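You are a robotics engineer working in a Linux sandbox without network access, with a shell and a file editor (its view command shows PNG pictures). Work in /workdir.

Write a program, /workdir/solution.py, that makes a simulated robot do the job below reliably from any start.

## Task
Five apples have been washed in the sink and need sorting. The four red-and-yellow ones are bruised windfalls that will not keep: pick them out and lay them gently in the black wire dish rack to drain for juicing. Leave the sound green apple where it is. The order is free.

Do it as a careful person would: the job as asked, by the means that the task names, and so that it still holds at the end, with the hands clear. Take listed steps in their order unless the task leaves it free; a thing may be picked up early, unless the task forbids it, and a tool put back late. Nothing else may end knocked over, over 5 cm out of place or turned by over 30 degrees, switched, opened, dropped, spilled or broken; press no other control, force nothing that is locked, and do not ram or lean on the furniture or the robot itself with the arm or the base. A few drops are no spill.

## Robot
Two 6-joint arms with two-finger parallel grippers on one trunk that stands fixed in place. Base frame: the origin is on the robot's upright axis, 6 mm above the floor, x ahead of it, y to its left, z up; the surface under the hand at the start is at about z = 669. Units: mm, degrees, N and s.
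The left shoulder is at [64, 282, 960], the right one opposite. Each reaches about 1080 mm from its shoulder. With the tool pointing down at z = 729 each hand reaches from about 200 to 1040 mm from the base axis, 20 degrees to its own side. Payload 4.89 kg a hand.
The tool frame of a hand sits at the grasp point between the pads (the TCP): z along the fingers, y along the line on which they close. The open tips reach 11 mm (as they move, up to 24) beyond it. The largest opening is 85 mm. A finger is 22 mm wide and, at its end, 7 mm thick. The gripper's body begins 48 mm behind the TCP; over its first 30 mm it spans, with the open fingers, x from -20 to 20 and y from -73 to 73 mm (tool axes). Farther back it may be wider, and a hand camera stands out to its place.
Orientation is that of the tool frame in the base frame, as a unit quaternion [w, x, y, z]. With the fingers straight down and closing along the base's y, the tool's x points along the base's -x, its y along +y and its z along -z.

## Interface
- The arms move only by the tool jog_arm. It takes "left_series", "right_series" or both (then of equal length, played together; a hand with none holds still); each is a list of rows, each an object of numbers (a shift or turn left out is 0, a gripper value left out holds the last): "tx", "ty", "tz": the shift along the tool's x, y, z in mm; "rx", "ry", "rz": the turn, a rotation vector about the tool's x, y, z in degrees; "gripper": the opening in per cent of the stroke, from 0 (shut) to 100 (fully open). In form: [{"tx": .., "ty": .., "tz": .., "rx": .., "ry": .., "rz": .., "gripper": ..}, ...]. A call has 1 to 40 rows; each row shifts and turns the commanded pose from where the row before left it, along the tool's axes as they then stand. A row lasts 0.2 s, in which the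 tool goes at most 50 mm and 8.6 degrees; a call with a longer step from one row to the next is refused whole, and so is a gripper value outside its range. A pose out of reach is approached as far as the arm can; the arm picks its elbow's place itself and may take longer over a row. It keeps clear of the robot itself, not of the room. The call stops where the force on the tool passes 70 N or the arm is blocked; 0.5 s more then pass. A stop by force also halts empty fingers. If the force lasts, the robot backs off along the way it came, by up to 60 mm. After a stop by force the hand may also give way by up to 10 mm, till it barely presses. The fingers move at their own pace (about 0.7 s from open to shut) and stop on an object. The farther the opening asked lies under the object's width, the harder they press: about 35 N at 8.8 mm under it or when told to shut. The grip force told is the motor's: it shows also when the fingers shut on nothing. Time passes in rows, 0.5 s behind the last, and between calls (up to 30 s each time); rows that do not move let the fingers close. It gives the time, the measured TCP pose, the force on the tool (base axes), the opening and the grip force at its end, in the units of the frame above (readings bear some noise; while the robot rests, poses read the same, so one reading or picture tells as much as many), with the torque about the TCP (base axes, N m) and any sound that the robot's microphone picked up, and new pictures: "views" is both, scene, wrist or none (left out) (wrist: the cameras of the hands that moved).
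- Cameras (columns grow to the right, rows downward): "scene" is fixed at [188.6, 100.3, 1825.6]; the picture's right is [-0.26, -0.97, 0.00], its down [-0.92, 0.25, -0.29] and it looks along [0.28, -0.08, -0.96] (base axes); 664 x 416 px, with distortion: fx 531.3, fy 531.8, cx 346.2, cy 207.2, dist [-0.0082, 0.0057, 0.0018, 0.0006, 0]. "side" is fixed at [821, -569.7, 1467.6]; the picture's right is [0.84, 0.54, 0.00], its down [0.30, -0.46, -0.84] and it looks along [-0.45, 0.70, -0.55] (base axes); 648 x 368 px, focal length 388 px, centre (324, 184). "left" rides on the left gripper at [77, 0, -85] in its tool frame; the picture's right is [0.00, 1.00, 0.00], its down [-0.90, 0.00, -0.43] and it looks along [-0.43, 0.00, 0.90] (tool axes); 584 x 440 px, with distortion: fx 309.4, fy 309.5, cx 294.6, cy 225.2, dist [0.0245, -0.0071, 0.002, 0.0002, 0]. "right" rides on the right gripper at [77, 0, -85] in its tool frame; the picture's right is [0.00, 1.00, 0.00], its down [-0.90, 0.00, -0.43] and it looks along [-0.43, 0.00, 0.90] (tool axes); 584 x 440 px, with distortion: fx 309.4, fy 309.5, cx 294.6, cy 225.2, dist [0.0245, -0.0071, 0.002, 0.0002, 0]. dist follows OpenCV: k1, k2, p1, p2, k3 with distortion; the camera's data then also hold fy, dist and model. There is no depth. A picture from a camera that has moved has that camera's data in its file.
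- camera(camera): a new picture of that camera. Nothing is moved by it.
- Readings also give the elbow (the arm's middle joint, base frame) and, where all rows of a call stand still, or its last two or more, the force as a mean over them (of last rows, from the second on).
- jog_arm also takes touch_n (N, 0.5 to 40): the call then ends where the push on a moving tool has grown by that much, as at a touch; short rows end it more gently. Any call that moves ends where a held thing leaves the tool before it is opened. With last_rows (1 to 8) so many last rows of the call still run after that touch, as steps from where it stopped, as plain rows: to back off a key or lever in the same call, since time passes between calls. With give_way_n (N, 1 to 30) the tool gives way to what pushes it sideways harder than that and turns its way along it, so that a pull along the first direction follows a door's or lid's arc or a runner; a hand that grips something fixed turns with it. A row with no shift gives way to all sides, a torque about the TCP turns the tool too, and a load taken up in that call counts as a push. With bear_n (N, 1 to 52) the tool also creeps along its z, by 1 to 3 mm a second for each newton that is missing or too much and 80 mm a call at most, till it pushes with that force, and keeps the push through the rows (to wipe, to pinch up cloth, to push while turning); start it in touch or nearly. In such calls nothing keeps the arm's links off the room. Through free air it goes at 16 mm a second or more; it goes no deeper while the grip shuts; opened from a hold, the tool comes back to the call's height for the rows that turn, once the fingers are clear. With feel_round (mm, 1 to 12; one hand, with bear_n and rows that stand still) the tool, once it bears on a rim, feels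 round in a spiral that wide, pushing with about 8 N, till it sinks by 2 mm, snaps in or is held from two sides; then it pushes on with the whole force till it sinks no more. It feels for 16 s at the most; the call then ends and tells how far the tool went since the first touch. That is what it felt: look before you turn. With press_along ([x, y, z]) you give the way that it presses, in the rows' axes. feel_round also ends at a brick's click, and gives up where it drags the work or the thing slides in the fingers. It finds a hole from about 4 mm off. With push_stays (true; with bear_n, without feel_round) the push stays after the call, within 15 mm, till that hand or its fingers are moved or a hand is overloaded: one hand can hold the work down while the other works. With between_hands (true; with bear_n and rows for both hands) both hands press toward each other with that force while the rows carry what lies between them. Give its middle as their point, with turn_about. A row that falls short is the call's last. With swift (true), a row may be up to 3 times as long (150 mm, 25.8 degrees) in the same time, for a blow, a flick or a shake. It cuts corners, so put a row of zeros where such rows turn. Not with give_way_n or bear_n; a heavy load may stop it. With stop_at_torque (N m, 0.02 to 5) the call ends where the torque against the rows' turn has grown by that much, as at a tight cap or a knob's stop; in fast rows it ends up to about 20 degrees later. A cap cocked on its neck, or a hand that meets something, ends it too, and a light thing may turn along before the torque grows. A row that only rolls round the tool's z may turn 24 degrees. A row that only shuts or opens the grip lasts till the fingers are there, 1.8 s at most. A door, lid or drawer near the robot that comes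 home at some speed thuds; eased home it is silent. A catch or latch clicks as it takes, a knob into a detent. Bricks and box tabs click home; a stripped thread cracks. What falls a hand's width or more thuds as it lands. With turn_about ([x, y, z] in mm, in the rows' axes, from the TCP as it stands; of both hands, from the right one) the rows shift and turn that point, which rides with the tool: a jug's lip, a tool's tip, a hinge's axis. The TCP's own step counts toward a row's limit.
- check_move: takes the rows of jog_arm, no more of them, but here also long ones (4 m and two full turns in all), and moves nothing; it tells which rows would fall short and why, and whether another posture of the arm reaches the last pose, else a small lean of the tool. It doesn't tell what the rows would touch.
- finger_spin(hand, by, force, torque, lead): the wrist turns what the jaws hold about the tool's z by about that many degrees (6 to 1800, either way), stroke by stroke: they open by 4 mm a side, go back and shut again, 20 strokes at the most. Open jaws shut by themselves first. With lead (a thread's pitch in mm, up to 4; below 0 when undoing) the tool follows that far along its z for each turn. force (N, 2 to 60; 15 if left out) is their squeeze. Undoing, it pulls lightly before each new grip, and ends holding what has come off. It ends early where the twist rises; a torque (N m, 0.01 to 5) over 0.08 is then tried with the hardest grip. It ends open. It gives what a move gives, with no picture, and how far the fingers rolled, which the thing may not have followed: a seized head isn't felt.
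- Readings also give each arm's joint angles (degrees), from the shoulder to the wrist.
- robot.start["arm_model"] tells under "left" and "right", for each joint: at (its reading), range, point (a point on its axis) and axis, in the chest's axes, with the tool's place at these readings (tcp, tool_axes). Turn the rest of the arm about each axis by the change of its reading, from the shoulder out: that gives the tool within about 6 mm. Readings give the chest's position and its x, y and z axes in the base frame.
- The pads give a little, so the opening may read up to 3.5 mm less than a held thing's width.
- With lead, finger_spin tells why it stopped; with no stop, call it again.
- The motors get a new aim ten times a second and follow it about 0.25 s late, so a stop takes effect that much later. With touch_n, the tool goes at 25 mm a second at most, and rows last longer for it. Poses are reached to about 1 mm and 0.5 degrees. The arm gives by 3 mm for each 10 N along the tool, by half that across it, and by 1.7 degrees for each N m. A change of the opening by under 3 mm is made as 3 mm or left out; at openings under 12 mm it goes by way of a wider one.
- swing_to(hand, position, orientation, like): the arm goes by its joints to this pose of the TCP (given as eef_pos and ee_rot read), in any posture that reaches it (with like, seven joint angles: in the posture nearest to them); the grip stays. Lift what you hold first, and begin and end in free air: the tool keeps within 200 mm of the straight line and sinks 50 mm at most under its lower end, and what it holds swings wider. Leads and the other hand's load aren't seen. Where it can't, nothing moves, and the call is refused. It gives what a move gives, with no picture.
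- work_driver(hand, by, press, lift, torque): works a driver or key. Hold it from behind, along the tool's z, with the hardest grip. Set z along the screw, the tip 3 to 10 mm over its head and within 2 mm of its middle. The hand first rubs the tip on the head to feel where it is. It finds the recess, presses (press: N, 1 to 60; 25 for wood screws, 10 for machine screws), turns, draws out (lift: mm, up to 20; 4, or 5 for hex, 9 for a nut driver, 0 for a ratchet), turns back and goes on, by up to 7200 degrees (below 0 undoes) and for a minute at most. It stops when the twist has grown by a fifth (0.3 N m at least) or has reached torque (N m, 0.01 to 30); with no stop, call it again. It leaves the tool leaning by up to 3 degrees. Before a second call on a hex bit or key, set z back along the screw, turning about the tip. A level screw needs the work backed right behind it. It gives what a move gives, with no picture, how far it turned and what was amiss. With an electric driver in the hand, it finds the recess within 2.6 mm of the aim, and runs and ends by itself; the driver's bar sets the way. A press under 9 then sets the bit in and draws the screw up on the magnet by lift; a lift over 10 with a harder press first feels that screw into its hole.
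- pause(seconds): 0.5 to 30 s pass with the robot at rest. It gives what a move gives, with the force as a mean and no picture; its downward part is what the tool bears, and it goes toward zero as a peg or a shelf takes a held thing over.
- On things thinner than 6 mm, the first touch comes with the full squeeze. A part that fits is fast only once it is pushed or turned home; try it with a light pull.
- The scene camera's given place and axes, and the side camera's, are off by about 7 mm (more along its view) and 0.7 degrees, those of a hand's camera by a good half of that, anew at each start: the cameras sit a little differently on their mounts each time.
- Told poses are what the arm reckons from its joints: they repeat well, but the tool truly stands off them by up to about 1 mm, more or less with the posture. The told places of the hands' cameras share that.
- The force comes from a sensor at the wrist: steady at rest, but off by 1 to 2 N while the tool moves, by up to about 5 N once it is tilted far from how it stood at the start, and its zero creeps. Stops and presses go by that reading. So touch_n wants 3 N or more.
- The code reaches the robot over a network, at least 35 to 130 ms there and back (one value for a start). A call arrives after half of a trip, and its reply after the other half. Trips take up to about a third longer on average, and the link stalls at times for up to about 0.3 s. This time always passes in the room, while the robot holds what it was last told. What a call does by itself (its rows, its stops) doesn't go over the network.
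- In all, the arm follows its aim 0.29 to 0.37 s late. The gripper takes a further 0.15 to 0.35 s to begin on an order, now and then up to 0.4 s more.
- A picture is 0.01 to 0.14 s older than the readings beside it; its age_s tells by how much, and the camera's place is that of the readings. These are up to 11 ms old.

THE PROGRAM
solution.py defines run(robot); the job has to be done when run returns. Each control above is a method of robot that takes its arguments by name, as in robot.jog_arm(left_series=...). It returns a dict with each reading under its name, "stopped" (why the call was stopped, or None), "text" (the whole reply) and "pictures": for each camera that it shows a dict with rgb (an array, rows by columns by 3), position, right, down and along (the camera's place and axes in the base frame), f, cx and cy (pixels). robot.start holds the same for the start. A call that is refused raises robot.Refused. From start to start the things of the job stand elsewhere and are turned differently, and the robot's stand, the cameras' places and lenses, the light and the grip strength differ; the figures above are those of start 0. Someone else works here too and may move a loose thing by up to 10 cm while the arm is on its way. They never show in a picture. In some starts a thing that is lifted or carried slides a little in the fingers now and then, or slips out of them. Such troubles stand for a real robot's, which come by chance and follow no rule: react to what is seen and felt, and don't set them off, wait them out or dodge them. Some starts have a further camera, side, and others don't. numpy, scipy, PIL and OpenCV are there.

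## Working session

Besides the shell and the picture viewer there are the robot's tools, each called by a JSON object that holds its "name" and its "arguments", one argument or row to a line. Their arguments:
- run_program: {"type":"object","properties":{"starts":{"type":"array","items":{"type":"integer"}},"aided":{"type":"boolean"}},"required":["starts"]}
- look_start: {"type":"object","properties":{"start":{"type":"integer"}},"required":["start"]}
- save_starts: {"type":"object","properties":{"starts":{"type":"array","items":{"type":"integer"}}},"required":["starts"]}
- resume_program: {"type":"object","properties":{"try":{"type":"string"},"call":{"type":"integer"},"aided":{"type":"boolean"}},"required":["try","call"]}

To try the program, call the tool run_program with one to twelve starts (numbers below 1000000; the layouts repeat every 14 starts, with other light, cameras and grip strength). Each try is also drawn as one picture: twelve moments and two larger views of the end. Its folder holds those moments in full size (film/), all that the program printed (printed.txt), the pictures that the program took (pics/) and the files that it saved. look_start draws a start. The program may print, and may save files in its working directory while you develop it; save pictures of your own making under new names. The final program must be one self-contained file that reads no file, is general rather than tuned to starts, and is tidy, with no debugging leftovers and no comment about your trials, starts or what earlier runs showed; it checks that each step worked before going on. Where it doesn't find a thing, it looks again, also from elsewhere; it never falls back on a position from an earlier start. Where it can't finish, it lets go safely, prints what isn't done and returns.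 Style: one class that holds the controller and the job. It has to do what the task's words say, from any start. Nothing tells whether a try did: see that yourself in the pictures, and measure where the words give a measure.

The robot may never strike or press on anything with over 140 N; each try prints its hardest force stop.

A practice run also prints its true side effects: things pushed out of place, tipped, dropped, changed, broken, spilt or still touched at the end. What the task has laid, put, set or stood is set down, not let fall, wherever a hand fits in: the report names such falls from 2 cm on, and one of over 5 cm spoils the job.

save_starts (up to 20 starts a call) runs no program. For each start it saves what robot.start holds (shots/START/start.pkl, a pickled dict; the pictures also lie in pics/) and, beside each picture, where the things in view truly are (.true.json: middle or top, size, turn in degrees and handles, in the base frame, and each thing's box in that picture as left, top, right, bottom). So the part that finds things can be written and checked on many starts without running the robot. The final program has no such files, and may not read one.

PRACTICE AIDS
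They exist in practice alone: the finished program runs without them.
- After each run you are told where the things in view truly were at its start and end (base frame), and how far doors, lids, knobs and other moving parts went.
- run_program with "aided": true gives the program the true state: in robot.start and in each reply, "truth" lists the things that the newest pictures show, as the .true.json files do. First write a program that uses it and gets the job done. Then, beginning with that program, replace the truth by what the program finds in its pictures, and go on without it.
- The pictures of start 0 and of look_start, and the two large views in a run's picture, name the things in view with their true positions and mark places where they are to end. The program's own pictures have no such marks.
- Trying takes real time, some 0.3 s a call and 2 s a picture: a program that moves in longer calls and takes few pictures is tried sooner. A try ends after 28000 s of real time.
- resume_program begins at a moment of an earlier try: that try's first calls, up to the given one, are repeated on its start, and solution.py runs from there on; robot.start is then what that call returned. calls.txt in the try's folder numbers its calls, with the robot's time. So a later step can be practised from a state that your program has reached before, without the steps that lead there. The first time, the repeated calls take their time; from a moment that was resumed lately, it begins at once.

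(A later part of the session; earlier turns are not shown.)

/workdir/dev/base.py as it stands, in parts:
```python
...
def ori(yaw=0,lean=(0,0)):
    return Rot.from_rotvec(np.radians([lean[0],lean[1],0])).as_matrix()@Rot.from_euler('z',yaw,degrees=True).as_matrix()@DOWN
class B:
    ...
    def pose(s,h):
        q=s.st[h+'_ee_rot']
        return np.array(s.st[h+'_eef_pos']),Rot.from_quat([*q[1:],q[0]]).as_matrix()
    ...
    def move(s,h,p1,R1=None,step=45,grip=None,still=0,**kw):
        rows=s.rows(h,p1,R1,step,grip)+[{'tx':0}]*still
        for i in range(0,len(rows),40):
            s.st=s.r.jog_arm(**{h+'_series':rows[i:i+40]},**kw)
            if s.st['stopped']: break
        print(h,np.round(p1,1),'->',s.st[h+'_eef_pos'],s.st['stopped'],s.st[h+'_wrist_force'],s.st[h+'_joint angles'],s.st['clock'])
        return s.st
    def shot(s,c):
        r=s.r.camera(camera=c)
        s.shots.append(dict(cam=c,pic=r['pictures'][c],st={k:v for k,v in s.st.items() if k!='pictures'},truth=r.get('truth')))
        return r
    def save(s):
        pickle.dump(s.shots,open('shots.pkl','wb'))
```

View /workdir/dev/m.png

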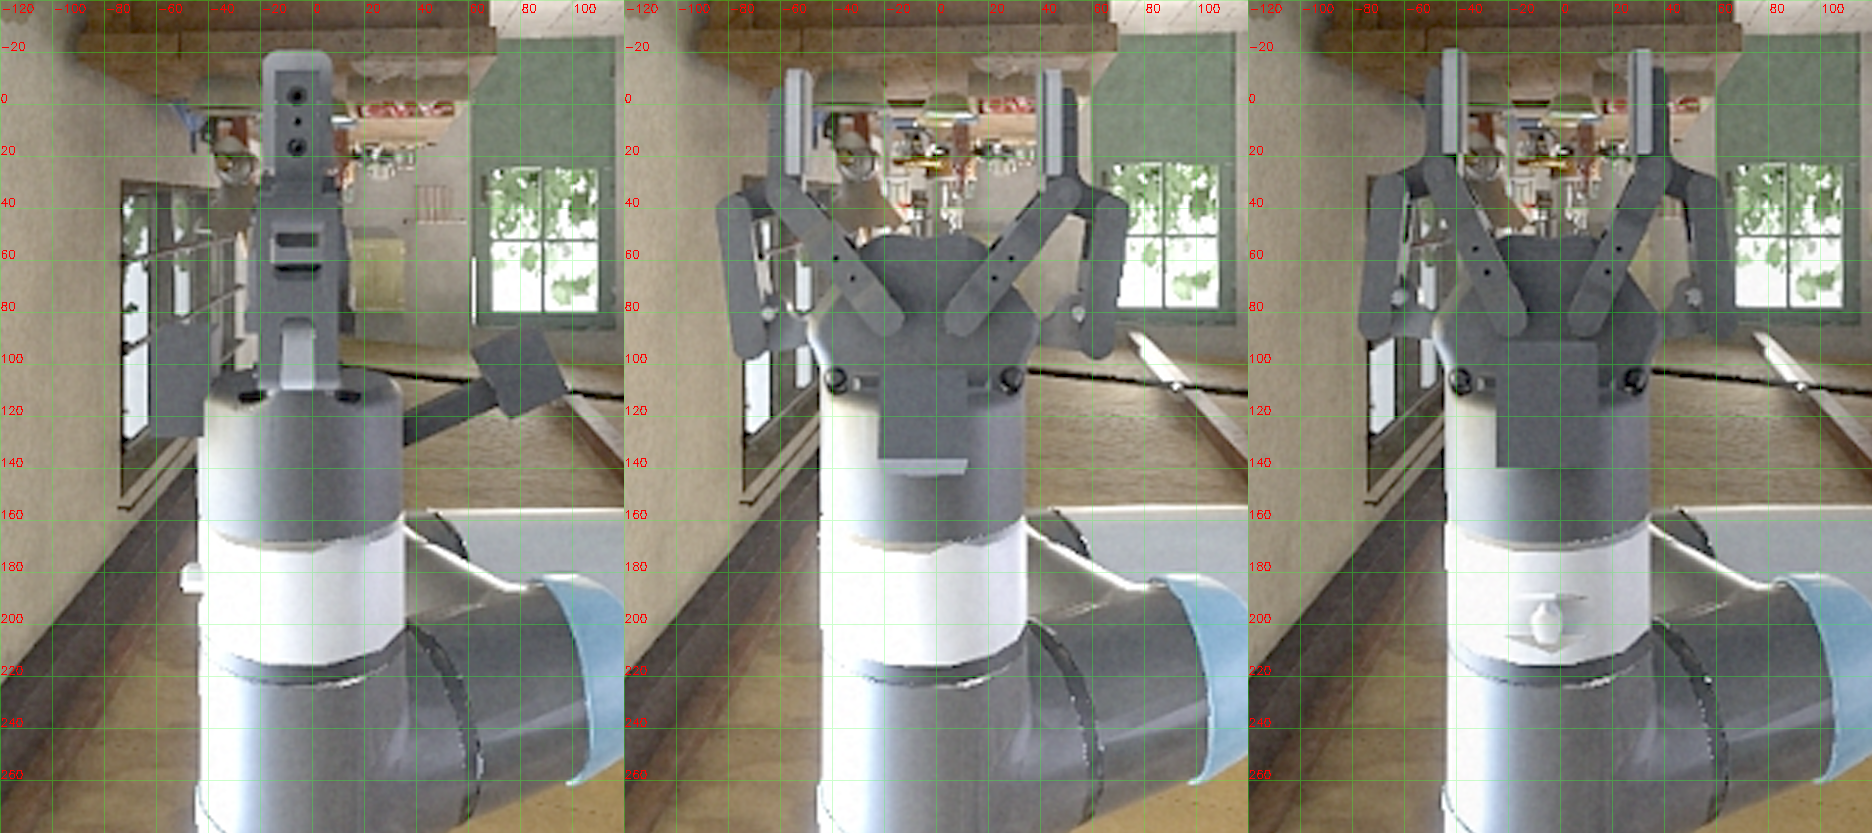

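View /workdir/dev/m2.png

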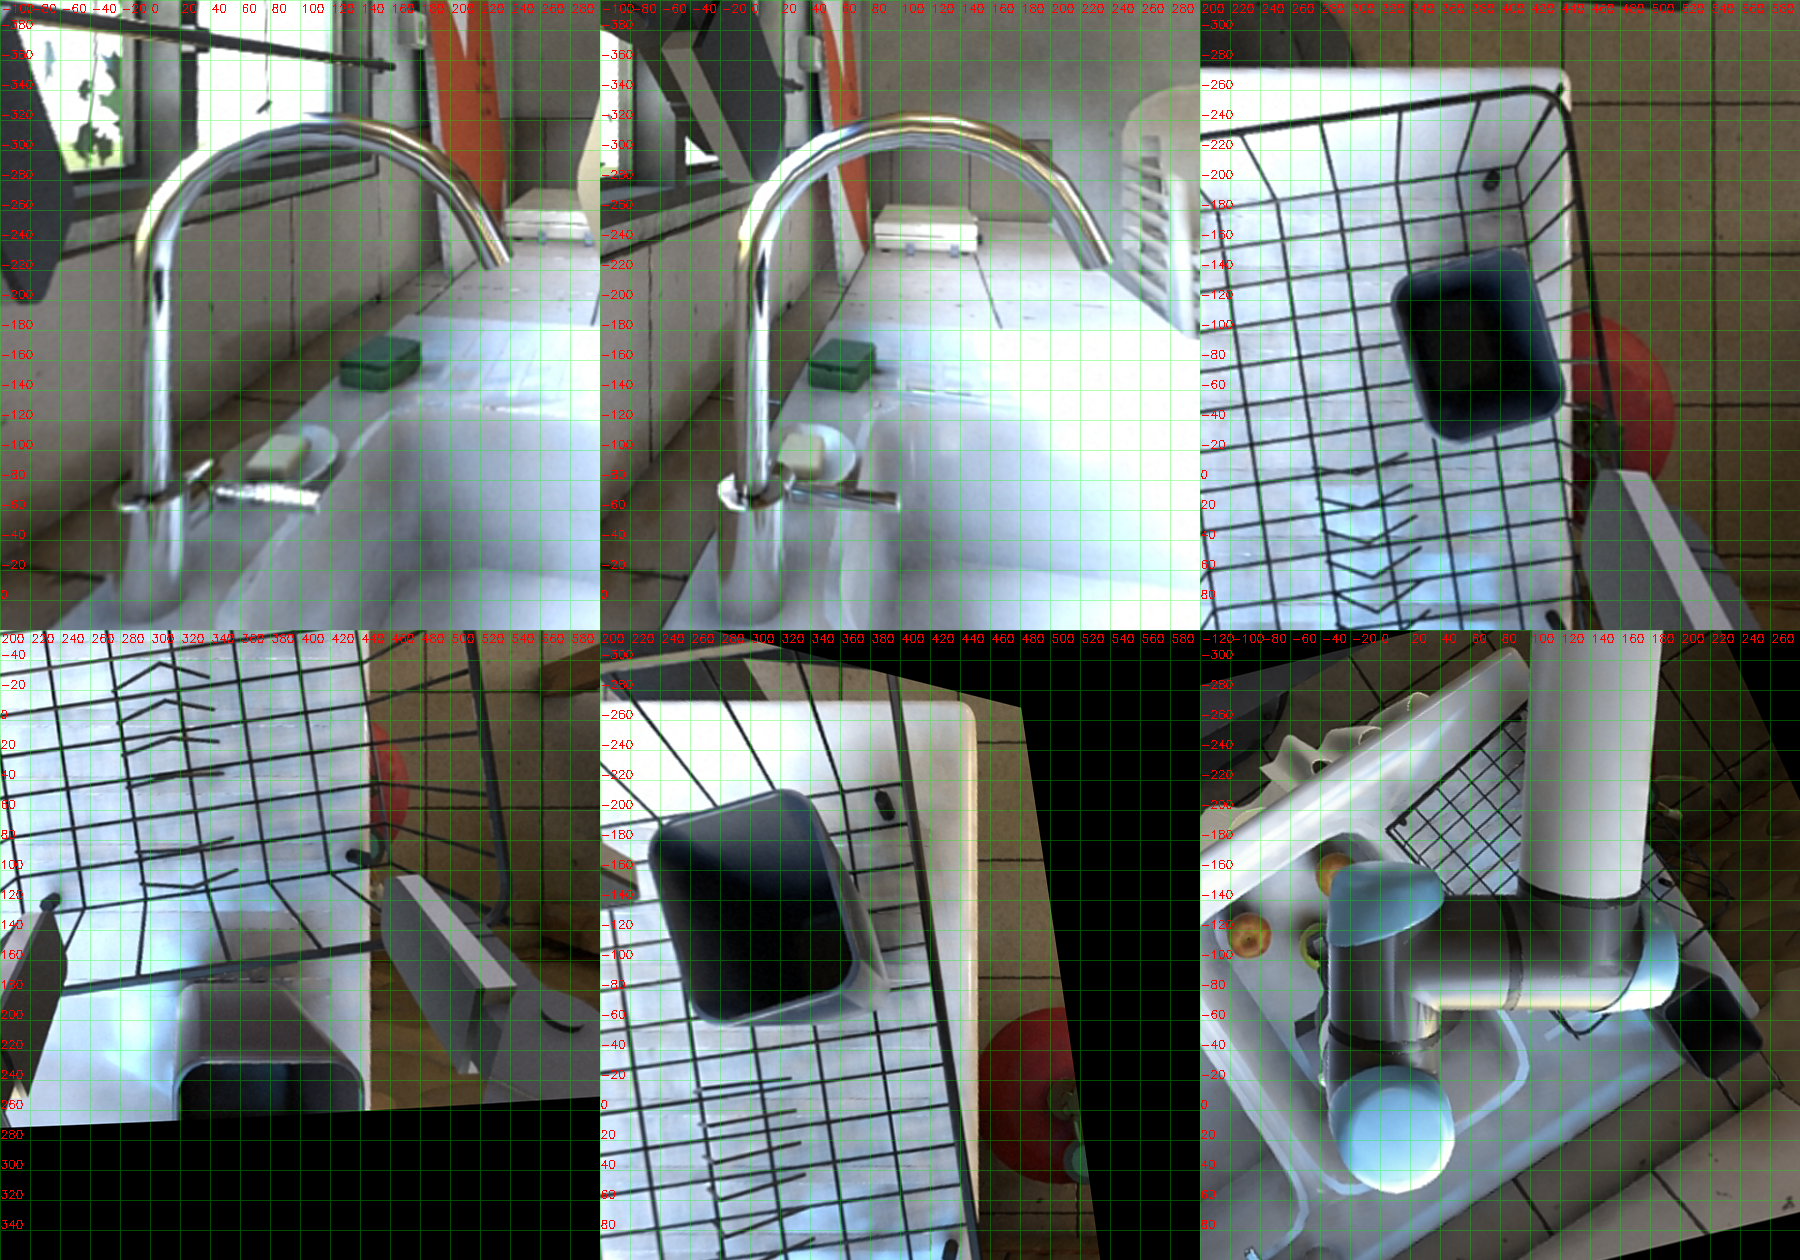

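```bash
cd /workdir; cp dev/base.py solution.py; cat >> solution.py <<'E'
def aim(target,dist,yaw,lean):
    R=Rot.from_euler('z',yaw,degrees=True).as_matrix()@ori(0,(0,lean))
    d=np.array([-np.sin(np.radians(18)),0,np.cos(np.radians(18))])
    return np.array(target)-R@(np.array([77,0,-85])+dist*d),R
def run(robot):
    b=B(robot)
    T=robot.start['truth']
    rack=[t for t in T if t['name']=='dish rack' and 'centre' in t][0]['centre']
    sp=[t for t in T if t['name']=='swivel spout'][0]
    d=np.array(sp['pivot'])-sp['handles'][0];a=np.arctan2(d[1],d[0])-np.radians(11.5)
    drain=np.array(sp['pivot'])-Rot.from_euler('z',a).apply([262.4,-224.4,245])
    p,R=b.pose('right');b.move('right',[p[0]-30,p[1],1260]);b.move('right',[330,-480,1260])
    for p,R in [([450,230,1230],ori(0,(0,12))),([450,-70,1230],ori(0,(0,12))),aim(drain,500,0,14),aim(rack,380,70,8),aim(rack,380,0,16),aim(rack,380,-80,2)]:
        b.move('left',p,R,still=2);b.shot('left')
    b.shot('scene');b.shot('right')
    b.save()
E
```

```text
(no output)
```

{"name": "run_program", "arguments": {
  "starts": [15,16,17,18,19,20,21,23,24,25,26,27],
  "aided": true
}}

```text
start 15: the program ran to its end; ended at 20 s after 16 calls; force stops 0; side effects: none; picture: runs/003_start15/film.png
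truly, at the start (base frame, mm): windfall apple middle [438.0, -41.0, 711.0], turned -15.0 degrees; dish rack top [491.0, 248.0, 868.0], turned -10.0 degrees; windfall apple middle [461.0, -126.0, 711.0], turned -177.0 degrees; windfall apple middle [665.0, 10.0, 712.0], turned -16.0 degrees; windfall apple middle [666.0, -108.0, 711.0], turned 174.0 degrees; cutlery pot middle [399.0, 326.0, 919.0], turned -2.0 degrees; dish rack middle [432.0, 259.0, 897.0], turned -10.0 degrees; swivel spout middle [762.0, -271.0, 1096.0], turned to 0.0 degrees (shut -50.0, open 30.0); sponge pot middle [772.0, 328.0, 896.0], turned -177.0 degrees
truly, at the end (base frame, mm): windfall apple middle [438.0, -41.0, 711.0], turned -15.0 degrees; dish rack top [491.0, 248.0, 868.0], turned -10.0 degrees; windfall apple middle [461.0, -126.0, 711.0], turned -177.0 degrees; windfall apple middle [665.0, 10.0, 712.0], turned -16.0 degrees; windfall apple middle [666.0, -108.0, 711.0], turned 174.0 degrees; cutlery pot middle [399.0, 326.0, 919.0], turned -2.0 degrees; dish rack middle [432.0, 259.0, 897.0], turned -10.0 degrees
truly, parts that move: swivel spout turns from -50 (shut) to 30 (open) degrees: 0 at the start, 0 to 0 on the way, 0 at the end; tap lever turns from 0 (shut) to 50 (open) degrees: -0 at the start, -0 to -0 on the way, -0 at the end
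right [ 420.3 -148.6 1260. ] -> [420.4, -148.6, 1259.3] None [-0.9, -0.5, 0.1] [19.7, -5.9, 0.0, 78.4, 72.7, 90.0, 19.7] 1.2
right [ 330 -480 1260] -> [329.7, -479.4, 1260.5] None [-0.3, 0.3, 0.3] [-41.8, -29.8, 0.0, 93.5, 63.8, 89.7, -41.8] 3.5
left [ 450  230 1230] -> [449.6, 230.1, 1230.0] None [-0.4, -0.1, -0.4] [7.1, -2.1, 0.0, 77.0, 62.9, 88.6, 7.0] 5.0
left [ 450  -70 1230] -> [450.6, -70.2, 1228.7] None [-0.2, 1.1, -0.4] [36.3, 25.1, 0.0, 44.4, 59.6, 82.9, 35.6] 7.7
left [ 587.   -40.6 1078.7] -> [587.6, -40.8, 1079.7] None [-1.0, 0.1, -0.3] [27.8, 35.2, 0.0, 50.6, 73.3, 83.5, 27.0] 9.9
left [ 431.5  257.5 1176.3] -> [429.9, 257.2, 1176.2] None [0.4, 1.2, 0.0] [-0.3, -14.8, 0.0, 97.5, 80.0, 82.7, 69.7] 12.9
left [ 469.3  259.  1173.8] -> [469.5, 258.7, 1174.3] None [-0.9, 0.6, 0.0] [3.2, -0.2, 0.0, 83.0, 67.0, 89.1, 3.0] 16.0
left [ 426.7  289.3 1174.6] -> [426.4, 289.9, 1174.2] None [0.5, -0.3, -0.5] [0.8, -16.2, 0.0, 99.1, 82.4, 92.1, -79.2] 19.4

start 16: the program ran to its end; ended at 20 s after 16 calls; force stops 0; side effects: none; picture: runs/003_start16/film.png
truly, at the start (base frame, mm): windfall apple middle [446.0, -151.0, 707.0], turned 133.0 degrees; dish rack top [480.0, 205.0, 864.0], turned -8.0 degrees; windfall apple middle [551.0, -189.0, 707.0], turned 100.0 degrees; windfall apple middle [658.0, -48.0, 708.0], turned 106.0 degrees; windfall apple middle [668.0, -171.0, 707.0], turned 175.0 degrees; swivel spout middle [721.0, -345.0, 1092.0], turned to 0.0 degrees (shut -50.0, open 30.0); cutlery pot middle [388.0, 276.0, 915.0], turned 6.0 degrees; dish rack middle [420.0, 214.0, 893.0], turned -8.0 degrees; tap lever middle [784.0, -378.0, 887.0], turned to -0.0 degrees (shut 0.0, open 50.0)
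truly, at the end (base frame, mm): windfall apple middle [446.0, -151.0, 707.0], turned 133.0 degrees; dish rack top [480.0, 205.0, 864.0], turned -8.0 degrees; windfall apple middle [551.0, -189.0, 707.0], turned 100.0 degrees; windfall apple middle [658.0, -48.0, 708.0], turned 106.0 degrees; windfall apple middle [668.0, -171.0, 707.0], turned 175.0 degrees; cutlery pot middle [388.0, 276.0, 915.0], turned 6.0 degrees; dish rack middle [420.0, 214.0, 893.0], turned -8.0 degrees; sponge pot middle [754.0, 254.0, 892.0], turned -179.0 degrees; swivel spout middle [721.0, -345.0, 1092.0], turned to 0.0 degrees (shut -50.0, open 30.0)
truly, parts that move: swivel spout turns from -50 (shut) to 30 (open) degrees: 0 at the start, 0 to 0 on the way, 0 at the end; tap lever turns from 0 (shut) to 50 (open) degrees: -0 at the start, -0 to -0 on the way, -0 at the end
right [ 483.1 -281.8 1260. ] -> [482.4, -281.9, 1260.1] None [0.7, -0.2, 0.0] [0.5, -6.8, 0.0, 78.9, 72.3, 89.9, 0.6] 1.1
right [ 330 -480 1260] -> [330.5, -479.8, 1260.6] None [0.5, 0.1, 0.2] [-41.8, -29.6, 0.0, 93.4, 63.8, 89.7, -41.7] 3.0
left [ 450  230 1230] -> [449.7, 230.2, 1229.6] None [0.5, 0.0, 0.0] [7.0, -2.1, 0.0, 77.0, 62.8, 88.4, 6.9] 4.6
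left [ 450  -70 1230] -> [450.0, -70.7, 1229.6] None [0.4, 0.1, -0.1] [36.5, 25.2, 0.0, 44.1, 59.4, 83.2, 35.8] 7.3
left [ 554.8 -107.6 1074.7] -> [554.7, -107.5, 1074.7] None [0.5, 0.3, -0.1] [33.5, 38.5, 0.0, 46.0, 72.7, 82.3, 32.6] 9.5
left [ 419.5  212.5 1172.3] -> [418.4, 212.3, 1171.2] None [-0.1, 0.0, 0.0] [6.4, -14.1, 0.0, 98.0, 82.3, 82.2, 76.5] 12.6
left [ 457.3  214.  1169.8] -> [457.6, 214.0, 1170.1] None [0.2, -0.3, -0.2] [8.6, 0.5, 0.0, 82.8, 67.6, 87.5, 8.3] 15.7
left [ 414.7  244.3 1170.6] -> [414.5, 244.1, 1170.3] None [0.4, 0.0, 0.0] [8.0, -15.1, 0.0, 98.8, 83.0, 92.1, -72.1] 19.2

start 17: the program ran to its end; ended at 20 s after 16 calls; force stops 0; side effects: none; picture: runs/003_start17/film.png
truly, at the start (base frame, mm): windfall apple middle [481.0, -3.0, 702.0], turned 163.0 degrees; dish rack top [589.0, 267.0, 859.0], turned 88.0 degrees; windfall apple middle [427.0, -163.0, 702.0], turned 175.0 degrees; windfall apple middle [618.0, -34.0, 702.0], turned -5.0 degrees; windfall apple middle [603.0, -117.0, 702.0], turned -92.0 degrees; cutlery pot middle [526.0, 164.0, 909.0], turned 96.0 degrees; swivel spout middle [708.0, -349.0, 1087.0], turned to 0.0 degrees (shut -50.0, open 30.0); dish rack middle [587.0, 207.0, 887.0], turned 88.0 degrees
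truly, at the end (base frame, mm): windfall apple middle [481.0, -3.0, 702.0], turned 163.0 degrees; dish rack top [589.0, 267.0, 859.0], turned 88.0 degrees; windfall apple middle [427.0, -163.0, 702.0], turned 175.0 degrees; windfall apple middle [618.0, -34.0, 702.0], turned -5.0 degrees; windfall apple middle [603.0, -117.0, 702.0], turned -92.0 degrees; cutlery pot middle [526.0, 164.0, 909.0], turned 96.0 degrees; dish rack middle [587.0, 207.0, 887.0], turned 88.0 degrees; sponge pot middle [800.0, 243.0, 886.0], turned 175.0 degrees; swivel spout middle [708.0, -349.0, 1087.0], turned to 0.0 degrees (shut -50.0, open 30.0)
truly, parts that move: swivel spout turns from -50 (shut) to 30 (open) degrees: 0 at the start, 0 to 0 on the way, 0 at the end; tap lever turns from 0 (shut) to 50 (open) degrees: -0 at the start, -0 to -0 on the way, -0 at the end
right [ 415.6 -162.9 1260. ] -> [415.9, -162.9, 1260.3] None [0.4, 0.4, -0.2] [18.1, -7.4, 0.0, 79.5, 72.1, 90.0, 18.1] 1.6
right [ 330 -480 1260] -> [329.6, -479.8, 1259.9] None [-0.5, 0.3, -0.5] [-41.7, -29.7, 0.0, 93.6, 63.8, 89.8, -41.7] 3.9
left [ 450  230 1230] -> [450.2, 229.8, 1230.5] None [0.4, -1.3, -0.4] [7.1, -2.3, 0.0, 77.1, 63.1, 88.5, 6.9] 5.4
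left [ 450  -70 1230] -> [449.1, -69.3, 1228.4] None [-0.7, -0.9, -0.6] [36.3, 24.8, 0.0, 44.8, 59.8, 82.8, 35.6] 8.0
left [ 565.8  -94.2 1068.7] -> [566.5, -94.4, 1069.0] None [-0.2, -1.0, -1.1] [32.3, 38.4, 0.0, 47.0, 73.4, 82.7, 31.5] 10.2
left [ 586.5  205.5 1166.3] -> [586.2, 206.2, 1166.4] None [-0.1, -0.8, -0.5] [5.1, 8.3, 0.0, 77.5, 83.6, 82.3, 74.9] 13.2
left [ 624.3  207.  1163.8] -> [624.6, 206.4, 1163.9] None [0.3, -1.1, 0.1] [7.0, 23.9, 0.0, 55.1, 63.0, 87.9, 6.8] 16.3
left [ 581.7  237.3 1164.6] -> [581.2, 237.4, 1164.9] None [0.1, -0.8, -0.3] [6.1, 6.5, 0.0, 79.8, 86.0, 92.0, -73.9] 19.7

start 18: the program ran to its end; ended at 20 s after 16 calls; force stops 0; side effects: none; picture: runs/003_start18/film.png
truly, at the start (base frame, mm): windfall apple middle [400.0, -29.0, 702.0], turned -99.0 degrees; dish rack top [472.0, 144.0, 850.0], turned -29.0 degrees; windfall apple middle [400.0, -192.0, 701.0], turned 175.0 degrees; windfall apple middle [610.0, -99.0, 702.0], turned 112.0 degrees; windfall apple middle [550.0, -205.0, 702.0], turned 175.0 degrees; swivel spout middle [678.0, -378.0, 1087.0], turned to 0.0 degrees (shut -50.0, open 30.0); cutlery pot middle [405.0, 235.0, 905.0], turned -22.0 degrees; dish rack middle [419.0, 171.0, 879.0], turned -29.0 degrees; sponge pot middle [772.0, 213.0, 886.0], turned 175.0 degrees; tap lever middle [737.0, -418.0, 881.0], turned to -0.0 degrees (shut 0.0, open 50.0)
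truly, at the end (base frame, mm): windfall apple middle [400.0, -29.0, 702.0], turned -99.0 degrees; dish rack top [472.0, 144.0, 850.0], turned -29.0 degrees; windfall apple middle [400.0, -192.0, 701.0], turned 175.0 degrees; windfall apple middle [610.0, -99.0, 702.0], turned 112.0 degrees; windfall apple middle [550.0, -205.0, 702.0], turned 175.0 degrees; cutlery pot middle [405.0, 235.0, 905.0], turned -22.0 degrees; dish rack middle [419.0, 171.0, 879.0], turned -29.0 degrees; swivel spout middle [678.0, -378.0, 1087.0], turned to 0.0 degrees (shut -50.0, open 30.0)
truly, parts that move: swivel spout turns from -50 (shut) to 30 (open) degrees: 0 at the start, 0 to 0 on the way, 0 at the end; tap lever turns from 0 (shut) to 50 (open) degrees: -0 at the start, -0 to -0 on the way, -0 at the end
right [ 482.9 -282.1 1260. ] -> [482.1, -281.9, 1259.8] None [-0.1, 0.1, -0.2] [0.5, -6.8, 0.0, 79.0, 72.2, 90.0, 0.6] 1.4
right [ 330 -480 1260] -> [330.9, -480.1, 1259.5] None [0.1, 0.3, -0.2] [-41.5, -29.5, 0.0, 93.5, 63.9, 89.9, -41.4] 3.5
left [ 450  230 1230] -> [449.6, 229.9, 1229.8] None [-0.3, -0.5, -0.2] [7.1, -2.1, 0.0, 77.0, 62.8, 88.4, 6.9] 5.2
left [ 450  -70 1230] -> [450.2, -69.5, 1228.9] None [-0.1, -0.5, -0.3] [36.4, 25.1, 0.0, 44.2, 59.5, 83.2, 35.7] 8.0
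left [ 535.8 -124.2 1068.7] -> [536.6, -124.5, 1069.3] None [-0.5, 0.0, 0.2] [35.4, 37.8, 0.0, 48.1, 74.8, 81.9, 34.4] 10.3
left [ 418.5  169.5 1158.3] -> [417.1, 169.2, 1159.1] None [-0.4, -0.6, 0.1] [12.5, -11.3, 0.0, 97.8, 85.2, 81.9, 82.6] 13.4
left [ 456.3  171.  1155.8] -> [456.9, 170.6, 1155.8] None [-0.5, -0.6, 0.2] [13.7, 2.8, 0.0, 82.7, 70.3, 86.5, 13.3] 16.5
left [ 413.7  201.3 1156.6] -> [413.8, 201.1, 1157.5] None [0.3, -0.1, 0.2] [14.1, -12.3, 0.0, 98.5, 85.2, 91.8, -66.1] 20.0

start 19: the program ran to its end; ended at 19 s after 16 calls; force stops 0; side effects: none; picture: runs/003_start19/film.png
truly, at the start (base frame, mm): windfall apple middle [480.0, -73.0, 697.0], turned -11.0 degrees; dish rack top [494.0, 199.0, 854.0], turned -176.0 degrees; windfall apple middle [560.0, -162.0, 697.0], turned -176.0 degrees; windfall apple middle [697.0, 9.0, 698.0], turned -176.0 degrees; windfall apple middle [727.0, -124.0, 697.0], turned -158.0 degrees; swivel spout middle [794.0, -307.0, 1082.0], turned to 0.0 degrees (shut -50.0, open 30.0); cutlery pot middle [603.0, 147.0, 905.0], turned -168.0 degrees; dish rack middle [553.0, 203.0, 883.0], turned -176.0 degrees; tap lever middle [859.0, -337.0, 877.0], turned to -0.0 degrees (shut 0.0, open 50.0)
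truly, at the end (base frame, mm): windfall apple middle [480.0, -73.0, 697.0], turned -11.0 degrees; dish rack top [494.0, 199.0, 854.0], turned -176.0 degrees; windfall apple middle [560.0, -162.0, 697.0], turned -176.0 degrees; windfall apple middle [697.0, 9.0, 698.0], turned -176.0 degrees; windfall apple middle [727.0, -124.0, 697.0], turned -158.0 degrees; cutlery pot middle [603.0, 147.0, 905.0], turned -168.0 degrees; dish rack middle [553.0, 203.0, 883.0], turned -176.0 degrees; sponge pot middle [792.0, 292.0, 882.0], turned -176.0 degrees
truly, parts that move: swivel spout turns from -50 (shut) to 30 (open) degrees: 0 at the start, 0 to 0 on the way, 0 at the end; tap lever turns from 0 (shut) to 50 (open) degrees: -0 at the start, -0 to -0 on the way, -0 at the end
right [ 541.1 -275.6 1260. ] -> [540.8, -275.5, 1259.9] None [0.2, -0.8, 1.4] [1.2, 1.2, 0.0, 71.4, 72.8, 90.0, 1.3] 1.3
right [ 330 -480 1260] -> [330.1, -480.2, 1260.1] None [0.0, 0.5, 0.7] [-41.9, -29.7, 0.0, 93.5, 63.8, 89.6, -41.9] 3.3
left [ 450  230 1230] -> [450.0, 230.4, 1230.0] None [0.7, 0.1, 1.0] [6.9, -2.2, 0.0, 77.1, 62.9, 88.3, 6.7] 4.8
left [ 450  -70 1230] -> [449.8, -70.1, 1227.7] None [0.9, 0.5, 0.3] [36.3, 24.8, 0.0, 44.9, 60.0, 83.0, 35.7] 7.3
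left [ 612.3  -82.3 1064.7] -> [613.0, -80.9, 1064.1] None [0.6, 0.4, 0.5] [29.6, 43.6, 0.0, 38.7, 70.0, 83.2, 28.7] 9.6
left [ 552.5  201.5 1162.3] -> [551.0, 200.5, 1163.9] None [0.2, 0.1, 0.8] [6.0, 3.7, 0.0, 83.0, 84.9, 82.3, 76.2] 12.6
left [ 590.3  203.  1159.8] -> [590.3, 203.4, 1159.2] None [0.5, 0.1, 0.7] [7.9, 19.1, 0.0, 62.5, 65.3, 88.2, 7.7] 15.5
left [ 547.7  233.3 1160.6] -> [547.5, 233.1, 1160.7] None [0.0, -0.4, 0.6] [7.0, 2.3, 0.0, 85.0, 86.8, 91.8, -73.0] 18.8

start 20: the program ran to its end; ended at 19 s after 16 calls; force stops 0; side effects: none; picture: runs/003_start20/film.png
truly, at the start (base frame, mm): windfall apple middle [446.0, -112.0, 715.0], turned 116.0 degrees; dish rack top [491.0, 165.0, 872.0], turned 179.0 degrees; windfall apple middle [489.0, -200.0, 715.0], turned -89.0 degrees; windfall apple middle [662.0, -45.0, 716.0], turned 170.0 degrees; windfall apple middle [664.0, -139.0, 715.0], turned -19.0 degrees; swivel spout middle [741.0, -367.0, 1100.0], turned to 0.0 degrees (shut -50.0, open 30.0); cutlery pot middle [595.0, 103.0, 923.0], turned -173.0 degrees; dish rack middle [551.0, 164.0, 901.0], turned 179.0 degrees
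truly, at the end (base frame, mm): windfall apple middle [446.0, -112.0, 715.0], turned 116.0 degrees; dish rack top [491.0, 165.0, 872.0], turned 179.0 degrees; windfall apple middle [489.0, -200.0, 715.0], turned -89.0 degrees; windfall apple middle [662.0, -45.0, 716.0], turned 170.0 degrees; windfall apple middle [664.0, -139.0, 715.0], turned -19.0 degrees; cutlery pot middle [595.0, 103.0, 923.0], turned -173.0 degrees; dish rack middle [551.0, 164.0, 901.0], turned 179.0 degrees; sponge pot middle [797.0, 229.0, 900.0], turned 179.0 degrees
truly, parts that move: swivel spout turns from -50 (shut) to 30 (open) degrees: 0 at the start, 0 to 0 on the way, 0 at the end; tap lever turns from 0 (shut) to 50 (open) degrees: -0 at the start, -0 to -0 on the way, -0 at the end
right [ 474.8 -243.  1260. ] -> [474.9, -243.2, 1259.9] None [0.3, 0.1, -0.1] [5.8, -5.9, 0.0, 78.2, 72.4, 90.0, 5.8] 1.1
right [ 330 -480 1260] -> [329.2, -479.6, 1260.7] None [-0.2, 0.5, -0.3] [-41.8, -29.8, 0.0, 93.5, 63.7, 89.7, -41.8] 3.2
left [ 450  230 1230] -> [449.9, 230.1, 1229.7] None [-0.5, -0.8, 0.8] [7.0, -2.2, 0.0, 77.0, 63.0, 88.4, 6.8] 5.1
left [ 450  -70 1230] -> [450.3, -70.5, 1228.1] None [-0.3, -0.6, 1.2] [36.3, 25.0, 0.0, 44.6, 59.8, 83.0, 35.7] 7.7
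left [ 584.  -123.  1082.7] -> [584.6, -121.9, 1083.0] None [-0.8, -0.4, 1.5] [33.3, 45.4, 0.0, 32.8, 66.5, 82.6, 32.4] 9.9
left [ 550.5  162.5 1180.3] -> [548.9, 162.3, 1180.7] None [0.0, -0.9, 0.4] [10.2, 5.8, 0.0, 78.4, 82.7, 82.2, 80.4] 12.8
left [ 588.3  164.  1177.8] -> [589.5, 163.9, 1178.0] None [0.4, -0.4, 0.9] [11.3, 21.6, 0.0, 56.2, 61.8, 86.8, 10.9] 15.8
left [ 545.7  194.3 1178.6] -> [545.3, 194.2, 1178.5] None [-0.2, -0.8, 0.8] [11.3, 4.5, 0.0, 80.0, 83.7, 91.8, -69.0] 19.2

start 21: the program ran to its end; ended at 20 s after 16 calls; force stops 0; side effects: none; picture: runs/003_start21/film.png
truly, at the start (base frame, mm): windfall apple middle [529.0, -73.0, 701.0], turned -173.0 degrees; dish rack top [499.0, 129.0, 858.0], turned 174.0 degrees; windfall apple middle [440.0, -232.0, 701.0], turned 174.0 degrees; windfall apple middle [675.0, -106.0, 701.0], turned -125.0 degrees; windfall apple middle [628.0, -246.0, 701.0], turned 72.0 degrees; swivel spout middle [699.0, -424.0, 1086.0], turned to 0.0 degrees (shut -50.0, open 30.0); cutlery pot middle [597.0, 58.0, 908.0], turned -178.0 degrees; dish rack middle [559.0, 122.0, 886.0], turned 174.0 degrees; tap lever middle [757.0, -466.0, 880.0], turned to -0.0 degrees (shut 0.0, open 50.0)
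truly, at the end (base frame, mm): windfall apple middle [529.0, -73.0, 701.0], turned -173.0 degrees; dish rack top [499.0, 129.0, 858.0], turned 174.0 degrees; windfall apple middle [440.0, -232.0, 701.0], turned 174.0 degrees; windfall apple middle [675.0, -106.0, 701.0], turned -125.0 degrees; windfall apple middle [628.0, -246.0, 701.0], turned 72.0 degrees; cutlery pot middle [597.0, 58.0, 908.0], turned -178.0 degrees; dish rack middle [559.0, 122.0, 886.0], turned 174.0 degrees; sponge pot middle [810.0, 165.0, 885.0], turned 174.0 degrees; swivel spout middle [699.0, -424.0, 1086.0], turned to 0.0 degrees (shut -50.0, open 30.0)
truly, parts that move: swivel spout turns from -50 (shut) to 30 (open) degrees: 0 at the start, 0 to 0 on the way, 0 at the end; tap lever turns from 0 (shut) to 50 (open) degrees: -0 at the start, -0 to -0 on the way, -0 at the end
right [ 447.1 -294.5 1260. ] -> [447.1, -294.3, 1260.1] None [-0.1, 0.1, -0.3] [-1.2, -11.9, 0.0, 83.2, 71.4, 90.0, -1.2] 1.1
right [ 330 -480 1260] -> [329.8, -479.7, 1260.1] None [0.3, 0.8, 0.2] [-41.7, -29.7, 0.0, 93.5, 63.9, 89.8, -41.7] 2.9
left [ 450  230 1230] -> [450.3, 229.7, 1230.0] None [0.0, -0.1, 0.1] [7.1, -2.1, 0.0, 76.9, 62.9, 88.5, 7.0] 4.8
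left [ 450  -70 1230] -> [449.6, -69.7, 1230.1] None [0.2, 0.3, 0.0] [36.3, 25.0, 0.0, 44.4, 59.5, 82.9, 35.7] 7.5
left [ 565.5 -163.8 1067.7] -> [566.6, -164.3, 1068.0] None [0.0, 0.2, -0.1] [36.4, 48.8, 0.0, 29.1, 66.7, 81.7, 35.5] 9.7
left [ 558.5  120.5 1165.3] -> [556.8, 120.9, 1166.1] None [0.3, -0.1, -0.2] [14.3, 9.1, 0.0, 76.8, 85.2, 82.2, 84.5] 12.8
left [ 596.3  122.  1162.8] -> [596.9, 121.7, 1162.4] None [-0.3, 0.1, -0.3] [14.8, 25.0, 0.0, 53.8, 63.1, 85.9, 14.1] 15.8
left [ 553.7  152.3 1163.6] -> [553.4, 152.5, 1163.8] None [0.5, 0.2, -0.2] [15.4, 8.0, 0.0, 78.1, 85.3, 91.8, -64.2] 19.3

start 23: the program ran to its end; ended at 19 s after 16 calls; force stops 0; side effects: none; picture: runs/003_start23/film.png
truly, at the start (base frame, mm): windfall apple middle [453.0, 61.0, 712.0], turned 12.0 degrees; dish rack top [438.0, 263.0, 869.0], turned -174.0 degrees; windfall apple middle [450.0, -103.0, 712.0], turned -174.0 degrees; windfall apple middle [611.0, 64.0, 713.0], turned 15.0 degrees; windfall apple middle [661.0, -53.0, 712.0], turned 130.0 degrees; swivel spout middle [751.0, -235.0, 1097.0], turned to 0.0 degrees (shut -50.0, open 30.0); cutlery pot middle [549.0, 214.0, 920.0], turned -166.0 degrees; dish rack middle [498.0, 269.0, 898.0], turned -174.0 degrees; sponge pot middle [735.0, 364.0, 897.0], turned -174.0 degrees; tap lever middle [816.0, -264.0, 892.0], turned to -0.0 degrees (shut 0.0, open 50.0)
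truly, at the end (base frame, mm): windfall apple middle [453.0, 61.0, 712.0], turned 12.0 degrees; dish rack top [438.0, 263.0, 869.0], turned -174.0 degrees; windfall apple middle [450.0, -103.0, 712.0], turned -174.0 degrees; windfall apple middle [611.0, 64.0, 713.0], turned 15.0 degrees; windfall apple middle [661.0, -53.0, 712.0], turned 130.0 degrees; cutlery pot middle [549.0, 214.0, 920.0], turned -166.0 degrees; dish rack middle [498.0, 269.0, 898.0], turned -174.0 degrees; sponge pot middle [735.0, 364.0, 897.0], turned -174.0 degrees
truly, parts that move: swivel spout turns from -50 (shut) to 30 (open) degrees: 0 at the start, 0 to 0 on the way, 0 at the end; tap lever turns from 0 (shut) to 50 (open) degrees: -0 at the start, -0 to -0 on the way, -0 at the end
right [ 482.3 -281.8 1260. ] -> [481.8, -281.7, 1259.9] None [0.3, -0.1, -0.6] [0.5, -6.7, 0.0, 78.9, 72.1, 89.9, 0.6] 1.1
right [ 330 -480 1260] -> [330.9, -479.4, 1260.2] None [0.6, 0.2, 0.1] [-41.6, -29.5, 0.0, 93.4, 63.7, 89.6, -41.5] 3.1
left [ 450  230 1230] -> [450.1, 229.8, 1230.4] None [0.5, -0.1, -0.9] [7.2, -2.1, 0.0, 76.8, 62.9, 88.7, 7.1] 4.6
left [ 450  -70 1230] -> [449.4, -69.9, 1230.9] None [-0.2, 0.3, -0.9] [36.2, 24.7, 0.0, 44.7, 59.8, 82.6, 35.5] 7.2
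left [ 562.8  -16.3 1079.7] -> [563.4, -15.7, 1080.1] None [-0.5, -0.2, -0.8] [27.0, 29.2, 0.0, 60.0, 77.0, 83.9, 26.3] 9.4
left [ 497.5  267.5 1177.3] -> [497.6, 267.5, 1178.0] None [0.2, -0.4, -0.2] [-1.6, -5.9, 0.0, 89.9, 80.9, 82.7, 67.9] 12.6
left [ 535.3  269.  1174.8] -> [535.7, 268.8, 1175.1] None [-0.2, -0.7, -1.4] [1.8, 8.5, 0.0, 73.5, 65.9, 89.5, 1.9] 15.6
left [ 492.7  299.3 1175.6] -> [492.5, 299.0, 1175.7] None [0.3, -0.6, -0.8] [-0.9, -7.8, 0.0, 92.4, 84.1, 91.6, -81.1] 18.9

start 24: the program ran to its end; ended at 20 s after 16 calls; force stops 0; side effects: none; picture: runs/003_start24/film.png
truly, at the start (base frame, mm): windfall apple middle [469.0, -80.0, 696.0], turned 110.0 degrees; dish rack top [429.0, 194.0, 853.0], turned -178.0 degrees; windfall apple middle [471.0, -184.0, 696.0], turned 175.0 degrees; windfall apple middle [588.0, -27.0, 696.0], turned 101.0 degrees; windfall apple middle [709.0, -100.0, 696.0], turned -179.0 degrees; swivel spout middle [746.0, -373.0, 1081.0], turned to 0.0 degrees (shut -50.0, open 30.0); cutlery pot middle [536.0, 137.0, 903.0], turned -170.0 degrees; dish rack middle [489.0, 196.0, 881.0], turned -178.0 degrees
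truly, at the end (base frame, mm): windfall apple middle [469.0, -80.0, 696.0], turned 110.0 degrees; dish rack top [429.0, 194.0, 853.0], turned -178.0 degrees; windfall apple middle [471.0, -184.0, 696.0], turned 175.0 degrees; windfall apple middle [588.0, -27.0, 696.0], turned 101.0 degrees; windfall apple middle [709.0, -100.0, 696.0], turned -179.0 degrees; cutlery pot middle [536.0, 137.0, 903.0], turned -170.0 degrees; dish rack middle [489.0, 196.0, 881.0], turned -178.0 degrees
truly, parts that move: swivel spout turns from -50 (shut) to 30 (open) degrees: 0 at the start, 0 to 0 on the way, 0 at the end; tap lever turns from 0 (shut) to 50 (open) degrees: -0 at the start, -0 to -0 on the way, -0 at the end
right [ 482.6 -281.5 1260. ] -> [482.7, -281.1, 1260.1] None [0.4, 0.3, -0.1] [0.6, -6.7, 0.0, 78.9, 72.3, 89.9, 0.6] 1.1
right [ 330 -480 1260] -> [330.2, -479.4, 1259.8] None [0.1, 0.3, 0.3] [-41.7, -29.7, 0.0, 93.6, 63.9, 89.6, -41.7] 3.0
left [ 450  230 1230] -> [450.0, 230.2, 1230.5] None [-0.4, -0.7, 0.3] [7.1, -2.2, 0.0, 76.9, 62.9, 88.5, 6.9] 4.7
left [ 450  -70 1230] -> [449.5, -70.3, 1229.7] None [-0.5, -0.7, 0.8] [36.4, 24.9, 0.0, 44.5, 59.7, 82.9, 35.8] 7.3
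left [ 605.9 -117.1 1063.7] -> [606.3, -117.4, 1063.5] None [-0.5, -0.4, 0.6] [32.1, 47.9, 0.0, 31.2, 67.1, 82.8, 31.3] 9.7
left [ 488.5  194.5 1160.3] -> [488.0, 195.2, 1159.5] None [-0.1, -0.8, 0.5] [7.5, -4.2, 0.0, 91.5, 85.7, 82.1, 77.2] 12.8
left [ 526.3  196.  1157.8] -> [526.1, 196.2, 1157.8] None [-1.5, -0.9, 0.6] [9.3, 10.2, 0.0, 74.0, 68.5, 87.3, 9.1] 15.8
left [ 483.7  226.3 1158.6] -> [483.6, 225.8, 1158.2] None [-0.1, -0.1, 0.1] [8.9, -5.2, 0.0, 92.5, 86.3, 91.8, -71.1] 19.2

start 25: the program ran to its end; ended at 19 s after 16 calls; force stops 0; side effects: none; picture: runs/003_start25/film.png
truly, at the start (base frame, mm): windfall apple middle [404.0, 0.0, 705.0], turned -175.0 degrees; dish rack top [401.0, 257.0, 862.0], turned -177.0 degrees; windfall apple middle [419.0, -159.0, 705.0], turned -175.0 degrees; windfall apple middle [593.0, -38.0, 706.0], turned -53.0 degrees; windfall apple middle [639.0, -135.0, 705.0], turned -172.0 degrees; swivel spout middle [737.0, -292.0, 1090.0], turned to 0.0 degrees (shut -50.0, open 30.0); cutlery pot middle [509.0, 204.0, 913.0], turned -169.0 degrees; dish rack middle [461.0, 261.0, 891.0], turned -177.0 degrees; sponge pot middle [724.0, 307.0, 890.0], turned -175.0 degrees
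truly, at the end (base frame, mm): windfall apple middle [404.0, 0.0, 705.0], turned -175.0 degrees; dish rack top [401.0, 257.0, 862.0], turned -177.0 degrees; windfall apple middle [419.0, -159.0, 705.0], turned -175.0 degrees; windfall apple middle [593.0, -38.0, 706.0], turned -53.0 degrees; windfall apple middle [639.0, -135.0, 705.0], turned -172.0 degrees; cutlery pot middle [509.0, 204.0, 913.0], turned -169.0 degrees; dish rack middle [461.0, 261.0, 891.0], turned -177.0 degrees; sponge pot middle [724.0, 307.0, 890.0], turned -175.0 degrees
truly, parts that move: swivel spout turns from -50 (shut) to 30 (open) degrees: 0 at the start, 0 to 0 on the way, 0 at the end; tap lever turns from 0 (shut) to 50 (open) degrees: -0 at the start, -0 to -0 on the way, -0 at the end
right [ 408.  -182.1 1260. ] -> [408.6, -182.2, 1259.3] None [0.1, -0.6, -0.3] [15.8, -10.0, 0.0, 81.8, 72.1, 90.0, 15.8] 0.9
right [ 330 -480 1260] -> [329.1, -478.9, 1260.7] None [-0.3, 0.2, 0.5] [-41.8, -29.9, 0.0, 93.5, 63.8, 89.7, -41.8] 3.0
left [ 450  230 1230] -> [449.4, 230.1, 1230.6] None [-0.5, 0.9, 0.1] [7.1, -2.2, 0.0, 77.0, 62.9, 88.5, 7.0] 4.5
left [ 450  -70 1230] -> [450.0, -70.3, 1229.4] None [-0.6, 0.4, 0.7] [36.4, 25.0, 0.0, 44.5, 59.8, 83.0, 35.8] 7.1
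left [ 553.6  -68.7 1072.7] -> [554.1, -68.8, 1072.2] None [0.0, 0.9, 0.2] [31.0, 33.7, 0.0, 54.1, 75.8, 82.8, 30.3] 9.3
left [ 460.5  259.5 1170.3] -> [460.1, 259.8, 1170.0] None [0.1, 0.7, 0.6] [-0.7, -10.8, 0.0, 95.3, 81.6, 82.7, 69.3] 12.2
left [ 498.3  261.  1167.8] -> [498.4, 261.0, 1168.1] None [-0.4, 0.8, 0.3] [2.7, 3.5, 0.0, 80.1, 67.7, 89.0, 2.6] 15.2
left [ 455.7  291.3 1168.6] -> [455.1, 291.1, 1168.6] None [-0.1, 1.1, 0.2] [0.5, -12.5, 0.0, 97.2, 84.2, 92.0, -79.5] 18.9

start 26: the program ran to its end; ended at 22 s after 16 calls; force stops 0; side effects: none; picture: runs/003_start26/film.png
truly, at the start (base frame, mm): windfall apple middle [387.0, 30.0, 711.0], turned 121.0 degrees; dish rack top [398.0, 266.0, 868.0], turned -173.0 degrees; windfall apple middle [425.0, -62.0, 711.0], turned 117.0 degrees; windfall apple middle [615.0, 65.0, 712.0], turned -110.0 degrees; windfall apple middle [618.0, -28.0, 712.0], turned 101.0 degrees; swivel spout middle [719.0, -227.0, 1097.0], turned to 0.0 degrees (shut -50.0, open 30.0); cutlery pot middle [509.0, 219.0, 919.0], turned -165.0 degrees; sponge pot middle [693.0, 372.0, 896.0], turned -173.0 degrees; dish rack middle [458.0, 274.0, 897.0], turned -173.0 degrees
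truly, at the end (base frame, mm): windfall apple middle [387.0, 30.0, 711.0], turned 121.0 degrees; dish rack top [398.0, 266.0, 868.0], turned -173.0 degrees; windfall apple middle [425.0, -62.0, 711.0], turned 117.0 degrees; windfall apple middle [615.0, 65.0, 712.0], turned -110.0 degrees; windfall apple middle [618.0, -28.0, 712.0], turned 101.0 degrees; cutlery pot middle [509.0, 219.0, 919.0], turned -165.0 degrees; dish rack middle [458.0, 274.0, 897.0], turned -173.0 degrees; sponge pot middle [693.0, 372.0, 896.0], turned -173.0 degrees
truly, parts that move: swivel spout turns from -50 (shut) to 30 (open) degrees: 0 at the start, 0 to 0 on the way, 0 at the end; tap lever turns from 0 (shut) to 50 (open) degrees: -0 at the start, -0 to -0 on the way, -0 at the end
right [ 439.9  -64.3 1260. ] -> [440.0, -64.8, 1259.9] None [0.5, -0.2, -0.2] [28.1, 3.8, 0.0, 68.8, 72.7, 90.0, 28.1] 1.4
right [ 330 -480 1260] -> [330.3, -478.9, 1260.5] None [0.9, -0.1, -0.3] [-41.6, -29.7, 0.0, 93.4, 63.7, 89.7, -41.7] 4.2
left [ 450  230 1230] -> [449.8, 229.9, 1229.9] None [0.3, -0.6, 0.2] [7.2, -2.1, 0.0, 76.9, 62.9, 88.6, 7.0] 6.4
left [ 450  -70 1230] -> [449.9, -70.0, 1230.0] None [-0.1, -0.3, 0.3] [36.3, 25.1, 0.0, 44.2, 59.4, 82.9, 35.7] 9.2
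left [ 530.2   -8.1 1078.7] -> [530.8, -8.1, 1078.9] None [0.0, -0.7, 0.6] [27.6, 24.7, 0.0, 66.9, 79.3, 83.6, 26.9] 11.6
left [ 457.5  272.5 1176.3] -> [456.3, 272.9, 1175.1] None [0.2, -0.7, 0.5] [-2.7, -11.8, 0.0, 95.3, 80.3, 82.5, 67.2] 14.7
left [ 495.3  274.  1173.8] -> [495.6, 274.0, 1174.6] None [-0.5, -0.9, 0.4] [1.3, 2.7, 0.0, 79.9, 66.7, 89.4, 1.3] 17.9
left [ 452.7  304.3 1174.6] -> [452.8, 304.4, 1174.5] None [-0.1, -0.3, 0.2] [-1.3, -13.3, 0.0, 97.0, 83.3, 92.2, -81.6] 21.5

start 27: the program ran to its end; ended at 20 s after 16 calls; force stops 0; side effects: none; picture: runs/003_start27/film.png
truly, at the start (base frame, mm): windfall apple middle [402.0, 96.0, 706.0], turned -173.0 degrees; dish rack top [307.0, 270.0, 857.0], turned -85.0 degrees; windfall apple middle [421.0, -62.0, 706.0], turned -173.0 degrees; windfall apple middle [498.0, 113.0, 706.0], turned -163.0 degrees; windfall apple middle [637.0, 22.0, 706.0], turned -112.0 degrees; cutlery pot middle [360.0, 383.0, 901.0], turned -76.0 degrees; dish rack middle [302.0, 331.0, 882.0], turned -85.0 degrees; swivel spout middle [728.0, -189.0, 1091.0], turned to 0.0 degrees (shut -50.0, open 30.0); sponge pot middle [700.0, 410.0, 891.0], turned -173.0 degrees
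truly, at the end (base frame, mm): windfall apple middle [402.0, 96.0, 706.0], turned -173.0 degrees; dish rack top [311.0, 270.0, 857.0], turned -87.0 degrees; windfall apple middle [421.0, -62.0, 706.0], turned -173.0 degrees; windfall apple middle [498.0, 113.0, 706.0], turned -163.0 degrees; windfall apple middle [637.0, 22.0, 706.0], turned -112.0 degrees; cutlery pot middle [367.0, 383.0, 901.0], turned -77.0 degrees; dish rack middle [308.0, 332.0, 882.0], turned -87.0 degrees
truly, parts that move: swivel spout turns from -50 (shut) to 30 (open) degrees: 0 at the start, 0 to 0 on the way, 0 at the end; tap lever turns from 0 (shut) to 50 (open) degrees: -0 at the start, -0 to -0 on the way, -0 at the end
right [ 350.8  -73.3 1260. ] -> [350.7, -73.9, 1259.7] None [-0.1, -0.3, -1.1] [32.7, -5.7, 0.0, 78.1, 72.5, 90.0, 32.7] 1.1
right [ 330 -480 1260] -> [330.0, -478.8, 1259.8] None [-0.4, -0.1, -0.4] [-41.4, -29.7, 0.0, 93.5, 63.8, 89.8, -41.4] 4.0
left [ 450  230 1230] -> [449.3, 230.2, 1230.0] None [-1.5, 0.2, -0.3] [7.2, -2.2, 0.0, 77.1, 63.0, 88.6, 7.0] 5.5
left [ 450  -70 1230] -> [450.4, -70.2, 1230.9] None [-0.6, 0.5, 0.3] [36.3, 25.2, 0.0, 43.9, 59.3, 83.0, 35.8] 8.1
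left [ 538.2   29.3 1073.7] -> [538.0, 29.1, 1073.2] None [-1.9, -0.1, 0.0] [24.4, 22.0, 0.0, 71.6, 81.2, 84.1, 23.6] 10.3
left [ 301.5  329.5 1161.3] -> [301.3, 327.6, 1162.6] None [0.2, 0.5, -1.1] [-17.3, -36.5, 0.0, 110.3, 68.9, 83.9, 52.6] 13.4
left [ 339.3  331.  1158.8] -> [339.7, 331.9, 1159.1] None [-1.6, -0.9, 0.1] [-7.7, -20.9, 0.0, 101.8, 64.9, 92.2, -7.6] 16.4
left [ 296.7  361.3 1159.6] -> [296.3, 360.7, 1159.3] None [-0.2, 0.5, -0.3] [-16.9, -39.2, 0.0, 112.7, 73.9, 92.1, -96.8] 19.8
```

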